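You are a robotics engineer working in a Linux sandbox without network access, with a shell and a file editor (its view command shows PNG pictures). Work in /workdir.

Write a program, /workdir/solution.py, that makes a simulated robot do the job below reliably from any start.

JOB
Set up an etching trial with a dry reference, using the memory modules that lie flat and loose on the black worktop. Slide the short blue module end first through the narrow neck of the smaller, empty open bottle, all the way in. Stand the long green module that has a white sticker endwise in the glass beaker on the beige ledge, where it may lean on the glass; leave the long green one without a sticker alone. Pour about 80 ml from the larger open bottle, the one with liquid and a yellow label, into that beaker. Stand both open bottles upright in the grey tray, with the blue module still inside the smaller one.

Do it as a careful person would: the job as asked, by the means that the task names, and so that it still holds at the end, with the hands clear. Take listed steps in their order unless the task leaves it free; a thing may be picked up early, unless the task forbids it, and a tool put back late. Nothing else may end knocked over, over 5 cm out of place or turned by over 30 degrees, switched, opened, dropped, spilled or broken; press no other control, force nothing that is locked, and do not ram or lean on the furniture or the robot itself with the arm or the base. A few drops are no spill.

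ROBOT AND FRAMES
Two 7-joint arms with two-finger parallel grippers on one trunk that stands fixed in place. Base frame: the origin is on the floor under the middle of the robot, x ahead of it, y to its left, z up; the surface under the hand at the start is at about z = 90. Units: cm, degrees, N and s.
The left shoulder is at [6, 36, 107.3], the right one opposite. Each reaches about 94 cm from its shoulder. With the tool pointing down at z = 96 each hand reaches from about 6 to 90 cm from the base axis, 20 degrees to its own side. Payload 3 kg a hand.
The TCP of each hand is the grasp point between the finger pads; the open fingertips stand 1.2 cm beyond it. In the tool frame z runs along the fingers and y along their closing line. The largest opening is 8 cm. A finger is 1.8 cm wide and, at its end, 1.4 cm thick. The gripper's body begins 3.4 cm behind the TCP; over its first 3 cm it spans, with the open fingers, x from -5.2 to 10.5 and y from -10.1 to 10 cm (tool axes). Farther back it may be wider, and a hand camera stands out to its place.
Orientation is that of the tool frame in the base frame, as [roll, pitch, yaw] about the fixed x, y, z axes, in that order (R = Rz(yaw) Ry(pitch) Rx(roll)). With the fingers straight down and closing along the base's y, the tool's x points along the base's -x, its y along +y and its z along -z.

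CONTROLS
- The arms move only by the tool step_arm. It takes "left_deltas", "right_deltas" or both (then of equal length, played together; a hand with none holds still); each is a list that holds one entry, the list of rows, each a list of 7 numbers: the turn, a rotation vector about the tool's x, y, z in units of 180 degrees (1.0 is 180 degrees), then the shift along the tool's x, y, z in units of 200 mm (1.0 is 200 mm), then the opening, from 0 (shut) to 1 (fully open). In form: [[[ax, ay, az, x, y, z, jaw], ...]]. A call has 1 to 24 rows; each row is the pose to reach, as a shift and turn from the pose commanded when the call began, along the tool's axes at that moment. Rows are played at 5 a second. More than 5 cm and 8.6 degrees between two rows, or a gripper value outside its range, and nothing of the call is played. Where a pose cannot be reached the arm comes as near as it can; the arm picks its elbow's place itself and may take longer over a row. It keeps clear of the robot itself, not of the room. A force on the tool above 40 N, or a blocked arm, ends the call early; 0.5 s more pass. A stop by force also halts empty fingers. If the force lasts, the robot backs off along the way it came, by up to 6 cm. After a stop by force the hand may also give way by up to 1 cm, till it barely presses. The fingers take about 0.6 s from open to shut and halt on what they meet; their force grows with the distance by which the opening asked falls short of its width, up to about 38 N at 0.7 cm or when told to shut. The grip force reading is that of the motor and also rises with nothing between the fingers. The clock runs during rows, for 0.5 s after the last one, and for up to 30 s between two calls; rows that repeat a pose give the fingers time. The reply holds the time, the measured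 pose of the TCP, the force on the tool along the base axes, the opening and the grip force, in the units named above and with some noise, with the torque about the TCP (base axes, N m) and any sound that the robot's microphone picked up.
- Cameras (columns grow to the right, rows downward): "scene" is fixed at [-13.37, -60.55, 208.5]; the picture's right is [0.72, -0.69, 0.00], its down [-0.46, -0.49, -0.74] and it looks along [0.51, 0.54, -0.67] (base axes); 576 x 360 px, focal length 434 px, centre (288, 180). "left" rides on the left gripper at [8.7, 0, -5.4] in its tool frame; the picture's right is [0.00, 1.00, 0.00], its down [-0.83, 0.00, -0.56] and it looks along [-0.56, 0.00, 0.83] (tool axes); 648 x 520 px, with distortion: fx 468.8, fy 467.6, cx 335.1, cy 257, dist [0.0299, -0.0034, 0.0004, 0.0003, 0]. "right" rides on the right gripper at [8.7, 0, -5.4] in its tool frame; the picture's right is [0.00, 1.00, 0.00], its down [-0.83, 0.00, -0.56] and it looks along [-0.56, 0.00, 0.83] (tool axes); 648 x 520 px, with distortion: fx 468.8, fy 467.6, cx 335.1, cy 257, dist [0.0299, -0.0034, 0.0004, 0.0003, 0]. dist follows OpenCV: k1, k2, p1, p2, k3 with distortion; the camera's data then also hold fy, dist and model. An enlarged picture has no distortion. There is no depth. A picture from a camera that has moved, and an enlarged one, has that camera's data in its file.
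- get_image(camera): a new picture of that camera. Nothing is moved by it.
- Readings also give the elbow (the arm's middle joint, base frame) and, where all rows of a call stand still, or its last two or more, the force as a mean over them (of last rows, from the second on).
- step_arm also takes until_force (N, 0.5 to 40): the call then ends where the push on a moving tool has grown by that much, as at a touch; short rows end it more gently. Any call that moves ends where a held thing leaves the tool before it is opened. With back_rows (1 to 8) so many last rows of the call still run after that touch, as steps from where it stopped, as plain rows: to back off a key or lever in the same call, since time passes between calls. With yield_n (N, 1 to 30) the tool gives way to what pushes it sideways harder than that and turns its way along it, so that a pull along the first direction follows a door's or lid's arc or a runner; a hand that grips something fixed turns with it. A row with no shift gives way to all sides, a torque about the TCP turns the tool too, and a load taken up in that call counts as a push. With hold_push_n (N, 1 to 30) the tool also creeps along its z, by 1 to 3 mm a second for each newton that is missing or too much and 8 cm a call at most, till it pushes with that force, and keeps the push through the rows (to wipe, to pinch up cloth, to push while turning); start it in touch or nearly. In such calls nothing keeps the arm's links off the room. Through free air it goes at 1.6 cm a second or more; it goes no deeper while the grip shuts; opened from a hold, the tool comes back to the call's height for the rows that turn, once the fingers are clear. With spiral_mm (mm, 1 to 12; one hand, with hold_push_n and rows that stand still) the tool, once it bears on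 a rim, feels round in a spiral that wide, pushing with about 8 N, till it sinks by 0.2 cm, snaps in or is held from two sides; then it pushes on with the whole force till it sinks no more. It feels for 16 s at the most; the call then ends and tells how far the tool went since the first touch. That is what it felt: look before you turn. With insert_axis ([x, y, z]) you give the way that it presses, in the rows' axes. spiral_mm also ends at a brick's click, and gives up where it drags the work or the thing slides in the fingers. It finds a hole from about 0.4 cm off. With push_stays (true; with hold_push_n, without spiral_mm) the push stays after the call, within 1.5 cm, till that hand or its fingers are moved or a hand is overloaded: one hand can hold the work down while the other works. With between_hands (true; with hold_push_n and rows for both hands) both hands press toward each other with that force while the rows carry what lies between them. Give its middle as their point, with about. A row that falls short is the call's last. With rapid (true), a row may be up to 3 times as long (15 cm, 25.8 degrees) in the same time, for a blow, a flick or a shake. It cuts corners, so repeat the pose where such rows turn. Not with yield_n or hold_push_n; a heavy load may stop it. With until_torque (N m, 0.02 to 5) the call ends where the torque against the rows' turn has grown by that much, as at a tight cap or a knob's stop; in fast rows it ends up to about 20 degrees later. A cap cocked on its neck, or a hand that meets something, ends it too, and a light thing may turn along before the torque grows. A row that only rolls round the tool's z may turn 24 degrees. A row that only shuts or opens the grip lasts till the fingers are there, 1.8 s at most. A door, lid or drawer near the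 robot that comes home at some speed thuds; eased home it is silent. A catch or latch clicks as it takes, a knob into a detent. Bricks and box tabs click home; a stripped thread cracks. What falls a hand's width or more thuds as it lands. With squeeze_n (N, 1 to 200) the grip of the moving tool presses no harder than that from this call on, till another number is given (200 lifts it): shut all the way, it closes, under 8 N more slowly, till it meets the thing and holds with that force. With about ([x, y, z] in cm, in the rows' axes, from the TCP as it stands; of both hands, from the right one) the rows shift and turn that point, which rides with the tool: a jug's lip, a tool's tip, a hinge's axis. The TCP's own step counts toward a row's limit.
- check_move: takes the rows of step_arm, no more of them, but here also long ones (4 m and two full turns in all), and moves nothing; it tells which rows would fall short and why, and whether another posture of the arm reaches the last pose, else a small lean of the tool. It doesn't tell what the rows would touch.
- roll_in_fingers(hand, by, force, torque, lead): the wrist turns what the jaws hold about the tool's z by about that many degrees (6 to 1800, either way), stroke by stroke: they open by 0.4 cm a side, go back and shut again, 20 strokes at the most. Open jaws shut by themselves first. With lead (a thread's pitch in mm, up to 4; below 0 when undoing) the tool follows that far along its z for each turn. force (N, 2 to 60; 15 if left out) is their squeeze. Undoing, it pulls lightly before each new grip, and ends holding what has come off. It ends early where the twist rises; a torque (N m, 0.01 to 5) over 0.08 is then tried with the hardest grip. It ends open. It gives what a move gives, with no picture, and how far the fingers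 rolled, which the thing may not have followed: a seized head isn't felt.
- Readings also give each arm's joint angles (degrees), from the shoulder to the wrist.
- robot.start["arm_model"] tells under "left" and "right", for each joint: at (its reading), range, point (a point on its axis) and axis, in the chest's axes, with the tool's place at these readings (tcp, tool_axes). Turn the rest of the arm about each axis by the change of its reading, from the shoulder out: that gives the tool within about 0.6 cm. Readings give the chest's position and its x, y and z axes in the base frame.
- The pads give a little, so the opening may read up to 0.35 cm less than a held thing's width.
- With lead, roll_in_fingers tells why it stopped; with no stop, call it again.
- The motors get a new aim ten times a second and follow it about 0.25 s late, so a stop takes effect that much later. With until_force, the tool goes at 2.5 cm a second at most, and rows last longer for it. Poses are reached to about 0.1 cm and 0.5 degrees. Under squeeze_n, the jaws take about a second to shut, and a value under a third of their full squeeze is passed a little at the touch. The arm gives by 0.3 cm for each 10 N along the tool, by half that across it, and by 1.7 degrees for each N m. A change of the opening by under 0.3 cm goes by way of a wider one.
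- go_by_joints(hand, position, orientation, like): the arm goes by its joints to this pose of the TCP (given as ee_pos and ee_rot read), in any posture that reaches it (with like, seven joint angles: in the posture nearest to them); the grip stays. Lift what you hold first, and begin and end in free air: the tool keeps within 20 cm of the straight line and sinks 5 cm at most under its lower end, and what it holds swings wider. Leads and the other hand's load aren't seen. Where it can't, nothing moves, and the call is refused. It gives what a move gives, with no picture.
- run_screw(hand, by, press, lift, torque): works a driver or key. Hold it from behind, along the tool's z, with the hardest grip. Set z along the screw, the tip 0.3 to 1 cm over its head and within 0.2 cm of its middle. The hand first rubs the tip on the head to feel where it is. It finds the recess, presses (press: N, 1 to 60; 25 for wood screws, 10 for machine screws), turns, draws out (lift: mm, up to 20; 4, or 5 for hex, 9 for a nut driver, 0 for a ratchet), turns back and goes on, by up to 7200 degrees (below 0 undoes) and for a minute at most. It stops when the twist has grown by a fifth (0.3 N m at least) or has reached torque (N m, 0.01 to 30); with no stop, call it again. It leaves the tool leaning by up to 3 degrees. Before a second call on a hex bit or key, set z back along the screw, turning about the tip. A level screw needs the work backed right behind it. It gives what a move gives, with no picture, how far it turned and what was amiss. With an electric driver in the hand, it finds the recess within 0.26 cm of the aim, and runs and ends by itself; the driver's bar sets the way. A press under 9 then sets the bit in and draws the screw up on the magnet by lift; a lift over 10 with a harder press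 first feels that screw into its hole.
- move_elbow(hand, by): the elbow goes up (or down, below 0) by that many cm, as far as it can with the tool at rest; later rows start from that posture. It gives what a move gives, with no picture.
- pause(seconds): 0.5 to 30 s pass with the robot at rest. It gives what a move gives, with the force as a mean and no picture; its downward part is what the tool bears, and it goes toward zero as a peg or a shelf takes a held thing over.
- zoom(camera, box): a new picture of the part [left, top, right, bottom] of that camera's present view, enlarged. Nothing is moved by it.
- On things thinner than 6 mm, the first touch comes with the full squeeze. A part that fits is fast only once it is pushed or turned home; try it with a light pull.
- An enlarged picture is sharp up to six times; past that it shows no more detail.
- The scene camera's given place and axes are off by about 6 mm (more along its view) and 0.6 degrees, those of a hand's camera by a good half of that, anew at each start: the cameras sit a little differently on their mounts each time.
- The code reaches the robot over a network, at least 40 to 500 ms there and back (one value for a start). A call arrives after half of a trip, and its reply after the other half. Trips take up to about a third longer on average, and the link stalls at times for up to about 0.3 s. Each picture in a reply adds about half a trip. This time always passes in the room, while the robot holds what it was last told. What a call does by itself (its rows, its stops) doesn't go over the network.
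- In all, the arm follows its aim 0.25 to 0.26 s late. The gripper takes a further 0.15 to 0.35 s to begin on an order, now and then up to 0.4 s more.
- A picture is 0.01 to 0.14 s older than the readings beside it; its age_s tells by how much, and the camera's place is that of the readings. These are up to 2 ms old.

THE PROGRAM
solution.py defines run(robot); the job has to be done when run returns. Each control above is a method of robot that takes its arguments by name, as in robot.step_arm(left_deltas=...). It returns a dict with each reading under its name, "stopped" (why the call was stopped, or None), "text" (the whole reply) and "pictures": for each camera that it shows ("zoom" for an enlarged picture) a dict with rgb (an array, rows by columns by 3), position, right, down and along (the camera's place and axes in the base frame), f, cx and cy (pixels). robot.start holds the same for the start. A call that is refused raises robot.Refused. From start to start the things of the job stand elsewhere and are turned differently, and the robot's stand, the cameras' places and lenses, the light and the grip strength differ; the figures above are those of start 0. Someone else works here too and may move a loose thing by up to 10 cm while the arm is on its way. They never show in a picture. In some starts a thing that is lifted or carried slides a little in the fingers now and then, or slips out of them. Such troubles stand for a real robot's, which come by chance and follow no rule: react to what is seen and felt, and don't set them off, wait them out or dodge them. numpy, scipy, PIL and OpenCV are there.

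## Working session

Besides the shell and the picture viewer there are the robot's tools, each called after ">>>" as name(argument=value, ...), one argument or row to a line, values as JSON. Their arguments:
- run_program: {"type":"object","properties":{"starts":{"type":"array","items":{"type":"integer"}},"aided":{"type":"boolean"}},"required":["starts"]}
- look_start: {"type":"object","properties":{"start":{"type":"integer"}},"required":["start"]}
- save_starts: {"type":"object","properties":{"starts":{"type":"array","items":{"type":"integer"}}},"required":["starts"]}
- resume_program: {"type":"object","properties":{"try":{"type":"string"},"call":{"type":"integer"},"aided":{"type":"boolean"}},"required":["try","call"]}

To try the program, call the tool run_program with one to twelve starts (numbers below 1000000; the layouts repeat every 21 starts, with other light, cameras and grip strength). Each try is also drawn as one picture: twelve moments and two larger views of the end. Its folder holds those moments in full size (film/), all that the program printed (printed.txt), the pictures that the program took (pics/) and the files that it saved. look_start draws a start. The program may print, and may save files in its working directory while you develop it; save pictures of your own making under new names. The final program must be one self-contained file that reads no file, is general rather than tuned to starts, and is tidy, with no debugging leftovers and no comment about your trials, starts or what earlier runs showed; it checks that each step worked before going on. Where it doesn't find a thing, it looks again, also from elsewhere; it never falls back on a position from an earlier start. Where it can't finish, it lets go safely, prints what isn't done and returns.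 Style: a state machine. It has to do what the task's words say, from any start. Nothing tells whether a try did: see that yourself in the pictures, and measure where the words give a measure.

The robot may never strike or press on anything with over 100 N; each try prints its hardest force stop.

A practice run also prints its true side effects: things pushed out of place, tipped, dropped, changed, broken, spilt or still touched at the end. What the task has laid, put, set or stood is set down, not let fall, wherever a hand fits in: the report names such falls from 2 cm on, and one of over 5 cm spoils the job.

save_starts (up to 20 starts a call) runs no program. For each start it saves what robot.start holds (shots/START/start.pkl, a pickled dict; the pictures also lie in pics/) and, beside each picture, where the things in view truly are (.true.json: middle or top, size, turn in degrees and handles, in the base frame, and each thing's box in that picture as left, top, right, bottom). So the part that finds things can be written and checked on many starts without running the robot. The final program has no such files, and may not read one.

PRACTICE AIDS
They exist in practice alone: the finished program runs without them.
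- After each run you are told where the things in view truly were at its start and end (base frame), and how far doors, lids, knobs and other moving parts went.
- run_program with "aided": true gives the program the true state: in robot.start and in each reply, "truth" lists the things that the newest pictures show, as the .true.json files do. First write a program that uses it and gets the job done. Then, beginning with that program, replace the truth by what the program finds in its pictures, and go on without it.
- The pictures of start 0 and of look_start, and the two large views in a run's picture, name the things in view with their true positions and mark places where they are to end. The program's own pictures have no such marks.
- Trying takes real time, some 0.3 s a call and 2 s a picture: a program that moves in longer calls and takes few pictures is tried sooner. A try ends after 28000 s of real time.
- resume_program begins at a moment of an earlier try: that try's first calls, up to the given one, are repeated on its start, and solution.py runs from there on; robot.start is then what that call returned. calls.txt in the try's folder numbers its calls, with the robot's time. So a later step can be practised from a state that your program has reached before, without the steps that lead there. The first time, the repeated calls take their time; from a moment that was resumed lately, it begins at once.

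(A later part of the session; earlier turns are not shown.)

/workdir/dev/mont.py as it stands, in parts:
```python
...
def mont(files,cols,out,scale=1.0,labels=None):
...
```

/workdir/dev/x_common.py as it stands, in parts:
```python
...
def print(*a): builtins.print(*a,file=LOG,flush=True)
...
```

```bash
cd /workdir; cat dev/x_common.py; cat dev/x3.py; cat dev/x5.py; cat dev/fake.py; cat dev/t1.py
```

```text
import pickle, time, sys, builtins, traceback
LOG=open('log.txt','w') if 'solution.py' in sys._getframe().f_code.co_filename else sys.stdout
def print(*a): builtins.print(*a,file=LOG,flush=True)
np.set_printoptions(precision=2, suppress=True, linewidth=200)
class Spy:
    def __init__(s, robot): s.r=robot; s.start=robot.start; s.Refused=robot.Refused; s.n=0; s.truth={}; s.note(robot.start)
    def note(s,r):
        t=r.get('truth') or []
        if isinstance(t,dict): t=t['things']
        for x in t:
            if 'centre' in x and 'size' in x:
                n=x['name']
                if n=='memory module':
                    if x['size'][1]<3.1 or (x['tilt']==90 and x['yaw']==-116): continue
                s.truth[n]=x
    def __getattr__(s,name):
        def f(**k):
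            t=time.time(); s.n+=1; r=getattr(s.r,name)(**k); s.note(r)
            h='left' if ('left_deltas' in k or k.get('hand')=='left') else 'right'
            ex={a:b for a,b in k.items() if a not in('left_deltas','right_deltas','position','orientation','like','hand')}
            if name=='pause': print(s.n,name,ex,'t',r['clock'],'L',r['left_mean force'],r['left_moment'],r['left_opening'],'R',r['right_mean force'],r['right_opening'],'real %.1f'%(time.time()-t))
            elif 'clock' in r: print(s.n,name,h,ex,'t',r['clock'],'STOP '+r['stopped'] if r['stopped'] else '',r[h+'_ee_pos'],'F',r[h+'_contact_force'],r.get(h+'_mean force',''),'open',r[h+'_opening'],r[h+'_grasp_force'],'q',np.round(r[h+'_joint angles']).astype(int).tolist(),[l for l in r['text'].split('\n') if 'sound' in l or 'hear' in l or 'short' in l] or '')
            else: print(s.n,name,ex)
            return r
        return f
def setup(robot):
    robot=Spy(robot); room=Room(); t=robot.truth
    room.corner=np.array(t['column stand']['centre'][:2])-[98.9,21.9]+[63.2,-43.5]
    for n,k in dict(sample='sample bottle',etchant='etchant bottle',beaker='lab beaker').items(): room.glass[n]=np.r_[t[k]['centre'][:2],TABLE]
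    room.tray=pose(spin(UP,t['laptop tray']['yaw']),np.r_[t['laptop tray']['centre'][:2],TABLE])
    L,R=Arm(robot,'left',room),Arm(robot,'right',room); L.other,R.other=R,L
    return robot,room,L,R
def snap(arm,name,box=None):
    r=arm.robot.get_image(camera=arm.side) if box is None else arm.robot.zoom(camera=arm.side,box=[float(b) for b in box])
    p=dict(r['pictures'][arm.side if box is None else 'zoom']); cv2.imwrite(name+'.png',p['rgb'][...,::-1])
    p['T']={a.side:a.T for a in (arm,arm.other)}; p['opening']=arm.opening; p['truth']=dict(arm.robot.truth); pickle.dump(p,open(name+'.pkl','wb')); return p
CAM=pose(np.column_stack([[0,1,0],[-.8263,0,-.5633],[-.5633,0,.8263]]),[8.65,0,-5.35])
def view_options(target,dirs,dist):
    out=[]
    for d in dirs:
        d=unit(d)
        for roll in range(0,360,30):
            R=spin(d,roll)@axes(-d,[0.3,1,0.01]); out.append(Option(0,[pose(R,np.array(target)+d*dist)@np.linalg.inv(CAM)]))
    return out
def zbox(w,c=(335,257)): return [c[0]-w/2,c[1]-w*.4,c[0]+w/2,c[1]+w*.4]

def side_grasp(foot,yaw,pitch,height=7.0,back=0.7):
    h=heading(yaw); c,s=np.cos(np.radians(pitch)),np.sin(np.radians(pitch))
    return pose(axes(h*c-UP*s,UP),foot+UP*height-h*back)
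def bottle_balls(name):
    g=GLASS[name]; zs,rs=np.array(g.outline).T
    return np.array([(0,0,z,np.interp(z,zs,rs)+.1) for z in np.linspace(g.radius,g.height-1.5,5)])
def pour_pose(beaker,way,twist,tilt):
    """bottle pose; way = heading of pour; twist = turn about own axis"""
    h=heading(way); Rb=spin(np.cross(UP,h),tilt)@spin(UP,way)
    lip_local=np.array([2.03,0,13.7])
    z=np.interp(tilt,[0,30,50,70,80],[15.7,15.0,14.0,12.5,12.0]); back=np.interp(tilt,[0,30,50,70],[7.5,4.5,2.5,1.2])
    lip=beaker+UP*z-h*back
    return pose(Rb@spin(UP,twist),lip-Rb@lip_local)
def run(robot):
    robot,room,L,R=setup(robot)
    foot=room.glass['etchant']; bk=room.glass['beaker']
    opts=[Option(abs(p-20)/10,[shifted(side_grasp(foot,y,p),UP*10-heading(y)*3),shifted(side_grasp(foot,y,p),UP*7),side_grasp(foot,y,p)],(y,p)) for y in range(-120,0,15) for p in (20,)]
    chosen={}
    def accept(o,last):
        y=o.note[0]; gi=np.linalg.inv(pose(spin(UP,y),foot))@o.poses[-1]
        balls=np.vstack([L.tool_balls(7.2),np.c_[apply(np.linalg.inv(gi),bottle_balls('etchant')[:,:3]),bottle_balls('etchant')[:,3]]])
        c,ps=L.path_cost(last,[shifted(o.poses[-1],UP*2)],L.tool_balls(7.2),['etchant'])
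        for w in (y,y+20,y-20):
            c,_=L.path_cost(ps[-1],[pour_pose(bk,w,0,a)@gi for a in (0,30,50,70,80,90,100)],balls,['etchant','beaker'])
            print(y,w,c)
            if c<3: chosen['w']=w; return True
    o=L.go(opts,ignore=['etchant'],accept=accept); print(o.note)
    snap(L,'hover')
    L.follow(o.poses[1:2]); L.follow(o.poses[1:2]); snap(L,'hover2'); L.follow(o.poses[2:],speed=5); snap(L,'at')
    print(robot.truth['etchant bottle'])
    L.set_opening(0); snap(L,'grip')
    print(robot.truth['etchant bottle'])
    L.held='etchant'; L.grip=np.linalg.inv(L.T)@pose(spin(UP,o.note[0]),foot); L.load=bottle_balls('etchant'); del room.glass['etchant']
    L.call('pause',seconds=5)
    L.follow([shifted(L.T,UP*2)],speed=3); L.call('pause',seconds=10)
    gi=np.linalg.inv(L.grip)
    w,t=chosen['w'],0; L.follow([pour_pose(bk,w,t,0)@gi],speed=6)
    v=R.go(view_options(bk+UP*2.5,[heading(a)*np.cos(.3)+UP*np.sin(.3) for a in (w+90,w-90,w+120,w-120,w+150,w-150,w+180)],30))
    snap(R,'side0'); snap(L,'top0')
    L.follow([pour_pose(bk,w,t,a)@gi for a in (30,50,70)])
    for a in (70,74,77,79,81,83,85,87,89,91):
        L.follow([pour_pose(bk,w,t,a)@gi],turn_rate=4); r=L.call('pause',seconds=2)
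        print(a,r['text'][:1500] if a==85 else '')
        snap(R,f'side{a}',zbox(260))
        if a in (77,85,91): snap(L,f'top{a}')
        print(a,robot.truth['etchant bottle'],robot.truth['lab beaker'])
    L.follow([pour_pose(bk,w,t,a)@gi for a in (80,70,50,30,0)]); L.call('pause',seconds=10)
    snap(R,'sideend',zbox(260)); snap(R,'sideendwide')

def module_grasp(centre,d,L,tilt,s):
    c,sn=np.cos(np.radians(tilt)),np.sin(np.radians(tilt))
    R=axes(d*sn-UP*c,d*c+UP*sn)
    corner=np.array(centre)-d*(L/2-s)
    return pose(R,corner-R@[-FINGER_HALF_WIDTH,0,FINGER_TIP])
def station(eye,target,rolls):
    d=unit(np.array(target,float)-eye)
    return [Option(0,[pose(spin(d,r)@axes(d,[0,1,0]),eye)@np.linalg.inv(CAM)]) for r in rolls]
def run(robot):
    robot,room,L,R=setup(robot); t=robot.truth
    for a,y in ((L,24),(R,-24)):
        print(a.go(station([45,y,148],[45,y,90],(0,180))) is not None)
    snap(L,'sv_L'); snap(R,'sv_R')
    for a,y in ((L,45),(R,-40)):
        print(a.go(station([30,y,140],[50,y*.3,90],range(0,360,30))) is not None)
    snap(L,'pk_L'); snap(R,'pk_R'); park={a.side:a.posture for a in (L,R)}
    names=dict(sample='sample bottle',etchant='etchant bottle',beaker='lab beaker')
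    rng=np.random.default_rng(int(robot.start['left_ee_pos'][0]*100))
    for a,ns in ((L,['etchant','beaker']),(R,['sample'])):
        for n in ns:
            top=room.glass[n]+UP*GLASS[n].height
            a.go(view_options(top+np.r_[rng.normal(0,.7,2),0],[UP],18)); snap(a,n+'_top')
            for m,k in names.items(): room.glass[m]=np.r_[t[k]['centre'][:2],TABLE]
            a.go(view_options(top,[heading(h)*.45+UP for h in rng.uniform(0,360,4)],18)); snap(a,n+'_obl')
        if a is L:
            L.go(view_options(room.tray[:3,3],[UP,*[heading(h)*.4+UP for h in range(0,360,60)]],38)); snap(L,'tray')
            L.travel(L.route(park['left']))
    b=t['laptop memory module']; d=heading(b['yaw'])
    Gs={k:module_grasp([*b['centre'][:2],90.45],d,6.76,k,0.8) for k in (50,45,40,35,30,25)}
    o=R.go([Option(abs(k-45)/10,[shifted(G,UP*10-d*2),shifted(G,UP*3),G],k) for k,G in Gs.items()],R.tool_balls(4.4)); print('tilt',o.note); snap(R,'hover')
    b=t['laptop memory module']; d=heading(b['yaw']); G=module_grasp([*b['centre'][:2],90.45],d,6.76,o.note,0.8)
    R.asked_opening=4.4
    R.follow([shifted(G,UP*3)]); snap(R,'pre')
    R.follow([shifted(G,UP*.5)])
    print('touch',R.feel(-UP*1.0,2.0,0.04), R.T[:3,3]-G[:3,3])
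    R.set_opening(0)
    R.follow([shifted(R.T,UP*1.5)],speed=2); snap(R,'lift')
    R.follow([shifted(R.T,UP*8)]); snap(R,'up')
    print(t['laptop memory module'],t['memory module'])
"""Kinematic stand-in for the robot, for checking plans offline."""
import pickle, json, numpy as np
from scipy.spatial.transform import Rotation
class Fake:
    class Refused(Exception): pass
    def __init__(s,ns,start):
        s.ns=ns; s.start=pickle.load(open(f'/workdir/shots/{start}/start.pkl','rb'))
        s.things=[]
        for c in ('scene','left','right'):
            t=json.load(open(f'/workdir/shots/{start}/pics/000_{c}.true.json')); s.things+=t['things'] if isinstance(t,dict) else t
        s.start['truth']=s.things
        s.chain={h:ns['Chain'](s.start,h) for h in('left','right')}; s.q={h:np.array(s.start[h+'_joint angles']) for h in s.chain}; s.open={h:8. for h in s.chain}; s.t=0
    def reply(s):
        r=dict(stopped=None,text='',clock=round(s.t,1),truth=s.things)
        for h in s.chain:
            T=s.chain[h].tool(s.q[h]); r.update({h+'_ee_pos':T[:3,3].round(2).tolist(),h+'_ee_rot':Rotation.from_matrix(T[:3,:3]).as_euler('xyz',degrees=True).tolist(),h+'_joint angles':s.q[h].tolist(),h+'_opening':s.open[h],h+'_contact_force':[0,0,0],h+'_mean force':[0,0,0],h+'_grasp_force':0})
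        return r
    def go_by_joints(s,hand,like,**k): s.q[hand]=np.array(like); s.t+=2; return s.reply()
    def pause(s,seconds): s.t+=seconds; return s.reply()
    def step_arm(s,**k):
        for h in s.chain:
            if h+'_deltas' in k:
                rows=k[h+'_deltas'][0]; assert 1<=len(rows)<=24; T=s.chain[h].tool(s.q[h]); P=[T@s.ns['pose'](Rotation.from_rotvec(np.array(r[:3])*np.pi).as_matrix(),np.array(r[3:6])*20) for r in rows]
                for A,B in zip([T]+P,P):
                    d,a=s.ns['gap'](A,B); assert d<=5 and a<=8.6,(d,a)
                q=s.chain[h].track(s.q[h],P); assert q is not None,'stall'; s.q[h]=q[-1]; s.open[h]=rows[-1][6]*8; s.t+=len(rows)/5+.5
        return s.reply()
import sys,time; sys.path.insert(0,'/workdir/dev')
from fake import Fake
ns={}; exec(open('/workdir/solution.py').read(),ns); ns['snap']=lambda *a:None
t=time.time(); ns['run'](Fake(ns,int(sys.argv[1]))); print(time.time()-t)
```

View /workdir/start0/pics/000_scene.png

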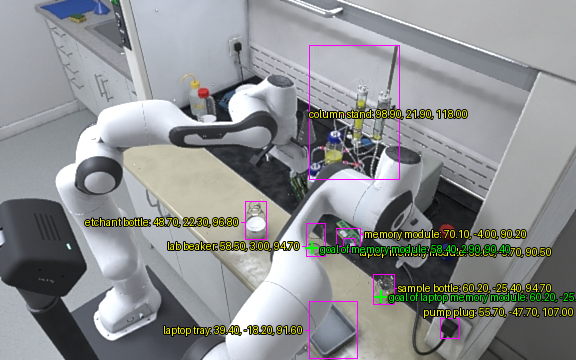

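```bash
cd /workdir; cat dev/mont.py dev/ortho.py dev/x6.py; ls runs/011_start4 runs/011_start1; python -c "
import pickle
p=pickle.load(open('runs/011_start4/hover.pkl','rb'))
for k,v in p.items():
    if k not in('rgb','truth'): print(k,v)
for k,v in p['truth'].items(): print(k,{a:b for a,b in v.items() if a not in ('name','box')})
"
```

```text
import cv2,numpy as np,sys
def mont(files,cols,out,scale=1.0,labels=None):
    ims=[cv2.imread(f) if isinstance(f,str) else f for f in files]
    h=max(i.shape[0] for i in ims); w=max(i.shape[1] for i in ims)
    rows=(len(ims)+cols-1)//cols
    M=np.zeros((rows*h,cols*w,3),np.uint8)
    for k,i in enumerate(ims):
        i=i.copy()
        if labels: cv2.putText(i,str(labels[k]),(5,20),0,0.7,(0,0,255),2)
        M[k//cols*h:k//cols*h+i.shape[0],k%cols*w:k%cols*w+i.shape[1]]=i
    if scale!=1: M=cv2.resize(M,None,fx=scale,fy=scale,interpolation=cv2.INTER_AREA if scale<1 else cv2.INTER_CUBIC)
    cv2.imwrite(out,M)
if __name__=='__main__':
    for c in ['left','right','scene']:
        for j,r in enumerate([range(0,6),range(6,12),range(12,18),range(18,24)]):
            mont([f'shots/{s}/pics/000_{c}.png' for s in r],3,f'viz/{c}{j}.png',1,list(r))
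import numpy as np, cv2, pickle
def project(p,P):
    d=np.asarray(P,float)-p['position']; z=d@p['along']; x=d@p['right']/z; y=d@p['down']/z
    if 'dist' in p:
        k1,k2,p1,p2,k3=p['dist']; r=x*x+y*y; g=1+r*(k1+r*(k2+r*k3))
        x,y=x*g+2*p1*x*y+p2*(r+2*x*x),y*g+p1*(r+2*y*y)+2*p2*x*y
    return np.stack([p['cx']+p['f']*x,p['cy']+p.get('fy',p['f'])*y],-1)
def ortho(p,o,u,v,ur,vr,s=50,grid=True):
    U,V=np.meshgrid(np.arange(ur[0],ur[1],1/s),np.arange(vr[1],vr[0],-1/s))
    uv=project(p,np.array(o)+U[...,None]*np.array(u)+V[...,None]*np.array(v)).astype(np.float32)-0.5
    im=cv2.remap(p['rgb'][...,::-1].copy(),uv[...,0],uv[...,1],cv2.INTER_CUBIC)
    if grid:
        g=im.copy(); st=1 if s>15 else 5
        for a in range(int(np.ceil(ur[0]/st))*st,int(ur[1])+1,st):
            x=int(round((a-ur[0])*s)); cv2.line(g,(x,0),(x,im.shape[0]),(0,0,255),1); cv2.putText(im,str(a),(x+2,12),0,.4,(255,0,0),1)
        for a in range(int(np.ceil(vr[0]/st))*st,int(vr[1])+1,st):
            y=int(round((vr[1]-a)*s)); cv2.line(g,(0,y),(im.shape[1],y),(0,0,255),1); cv2.putText(im,str(a),(2,y-2),0,.4,(255,0,0),1)
        im=cv2.addWeighted(im,.7,g,.3,0)
    return im

def run(robot):
    robot=Spy(robot); room=Room(); room.corner=np.array([73.2,-48.5])
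    L,R=Arm(robot,'left',room),Arm(robot,'right',room); L.other,R.other=R,L
    def go(a,goal,like=True):
        goal=np.array(goal,float); T=a.chain.tool(goal); k=dict(like=goal.tolist()) if like else {}
        q0=a.posture
        try: r=a.call("go_by_joints", hand=a.side, position=T[:3, 3].tolist(), orientation=Rotation.from_matrix(T[:3, :3]).as_euler("xyz", degrees=True).tolist(),**k); print('OK ',q0.round(),goal.round(),np.abs(a.posture-goal).max().round(1)); return True
        except Trouble as e: print('REF',q0.round(),goal.round(),like,e); return False
    s=L.posture.copy(); g=np.array([-2,-60,2,131,-2,87,-91.])
    for goal,like in ((g,True),(g,False),(g+[0,5,0,0,0,0,0],True),(g+[0,10,0,0,0,0,0],True),(g+[15,0,0,0,0,0,0],True),(g+[0,0,0,-15,0,0,0],True),(g+[0,0,0,0,0,0,30],True),(g*.8+s*.2,True),((g+s)/2,True)):
        if go(L,goal,like): go(L,s)
    go(L,(g+s)/2); go(L,g)
    for q in ([20,-7,6,100,1,87,26],[78,-54,-22,120,-48,90,-128],[78,-54,-22,120,-48,90,-128],[100,-54,-22,120,-48,90,-128]): go(L,q)
runs/011_start1:
beaker_obl.pkl
beaker_obl.png
beaker_top.pkl
beaker_top.png
calls.txt
etchant_obl.pkl
etchant_obl.png
etchant_top.pkl
etchant_top.png
film
film.png
pics
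pk_L.pkl
pk_L.png
pk_R.pkl
pk_R.png
printed.txt
solution.py
sv_L.pkl
sv_L.png
sv_R.pkl
sv_R.png
tray.pkl
tray.png

runs/011_start4:
beaker_obl.pkl
beaker_obl.png
beaker_top.pkl
beaker_top.png
calls.txt
etchant_obl.pkl
etchant_obl.png
etchant_top.pkl
etchant_top.png
film
film.png
hover.pkl
hover.png
lift.pkl
lift.png
pics
pk_L.pkl
pk_L.png
pk_R.pkl
pk_R.png
pre.pkl
pre.png
printed.txt
sample_obl.pkl
sample_obl.png
sample_top.pkl
sample_top.png
solution.py
sv_L.pkl
sv_L.png
sv_R.pkl
sv_R.png
tray.pkl
tray.png
up.pkl
up.png
position [ 57.83 -23.04 111.82]
right [ 9.511e-01 -3.091e-01  7.000e-04]
down [-0.3038 -0.9349 -0.1835]
along [ 0.0574  0.1743 -0.983 ]
f 468.8
cx 335.1
cy 257.0
fy 467.6
dist [ 0.0299 -0.0034  0.0004  0.0003  0.    ]
model radial
age_s 0.041
T {'right': array([[ 2.21623718e-01,  9.50354720e-01,  2.18423520e-01,
         5.71400000e+01],
       [ 6.74072368e-01, -3.11166150e-01,  6.69926913e-01,
        -2.53000000e+01],
       [ 7.04634210e-01, -1.23843393e-03, -7.09569656e-01,
         1.01930000e+02],
       [ 0.00000000e+00,  0.00000000e+00,  0.00000000e+00,
         1.00000000e+00]]), 'left': array([[-4.28673838e-01,  8.98090509e-01,  9.83472323e-02,
         3.42400000e+01],
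       [ 9.02785005e-01,  4.30013376e-01,  8.22982611e-03,
         3.72100000e+01],
       [-3.48994967e-02,  9.23143178e-02, -9.95118130e-01,
         1.34990000e+02],
       [ 0.00000000e+00,  0.00000000e+00,  0.00000000e+00,
         1.00000000e+00]])}
opening 8.02
laptop memory module {'centre': [58.6, -20.7, 90.5], 'size': [6.8, 3.0, 0.3], 'yaw': 72.0, 'tilt': 2, 'foot_top_z': [90.2, 90.7]}
column stand {'centre': [88.9, 6.9, 118.0], 'size': [33.7, 22.0, 56.0], 'yaw': -90.0, 'tilt': 0, 'foot_top_z': [90.0, 146.0]}
memory module {'centre': [60.1, -19.0, 90.2], 'size': [13.3, 3.2, 0.3], 'yaw': -99.0, 'tilt': 2, 'foot_top_z': [90.0, 90.5]}
etchant bottle {'centre': [27.7, 16.7, 96.8], 'size': [7.2, 7.2, 13.7], 'yaw': 82.0, 'tilt': 0, 'foot_top_z': [90.0, 103.7]}
lab beaker {'centre': [48.4, 6.6, 94.7], 'size': [7.5, 7.1, 9.5], 'yaw': -59.0, 'tilt': 0, 'foot_top_z': [90.0, 99.5]}
laptop tray {'centre': [29.6, -10.0, 91.6], 'size': [19.0, 12.4, 3.2], 'yaw': -84.0, 'tilt': 0, 'foot_top_z': [90.0, 93.2]}
sample bottle {'centre': [42.4, -19.4, 94.7], 'size': [5.6, 5.6, 9.4], 'yaw': 66.0, 'tilt': 0, 'foot_top_z': [90.0, 99.3]}
luer collar {'centre': [72.1, -9.5, 113.6], 'size': [1.2, 1.2, 1.2], 'yaw': -91.0, 'tilt': 164, 'foot_top_z': [112.8, 114.4]}
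luer socket {'centre': [72.1, -9.8, 114.5], 'size': [0.8, 0.8, 0.6], 'yaw': -91.0, 'tilt': 164, 'foot_top_z': [114.1, 115.0]}
white vent plug {'centre': [70.8, 4.8, 103.4], 'size': [0.9, 0.9, 1.3], 'yaw': -90.0, 'tilt': 0, 'foot_top_z': [102.7, 104.0]}
slotted board rack {'centre': [64.4, 10.3, 91.5], 'size': [16.9, 6.1, 3.1], 'yaw': -116.0, 'tilt': 0, 'foot_top_z': [90.0, 93.1]}
flow cell {'centre': [66.8, -2.8, 94.3], 'size': [7.0, 9.6, 8.6], 'yaw': -112.0, 'tilt': 0, 'foot_top_z': [90.0, 98.6]}
blue ported cap {'centre': [74.3, -5.9, 97.6], 'size': [5.2, 5.2, 13.7], 'yaw': -90.0, 'tilt': 0, 'foot_top_z': [90.8, 104.5]}
cell bottle {'centre': [74.3, -5.9, 94.7], 'size': [5.6, 5.6, 9.4], 'yaw': -90.0, 'tilt': 0, 'foot_top_z': [90.0, 99.3]}
strip bottle {'centre': [71.7, 4.1, 96.0], 'size': [5.7, 5.7, 12.0], 'yaw': -90.0, 'tilt': 0, 'foot_top_z': [90.0, 101.9]}
peristaltic pump {'centre': [84.2, -21.1, 102.5], 'size': [15.5, 25.0, 25.0], 'yaw': -86.0, 'tilt': 0, 'foot_top_z': [90.0, 115.0]}
```

```bash
cd /workdir; python -c "
import sys; sys.path.insert(0,'dev')
from mont import mont
mont([f'runs/011_start{s}/{n}.png' for s in (1,3,4) for n in ('sv_L','sv_R')],2,'viz/a.png',0.9)
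mont([f'runs/011_start4/{n}.png' for n in ('sample_top','sample_obl','hover','pre','lift','up')],3,'viz/b.png',0.9)
"
```

```text
(no output)
```

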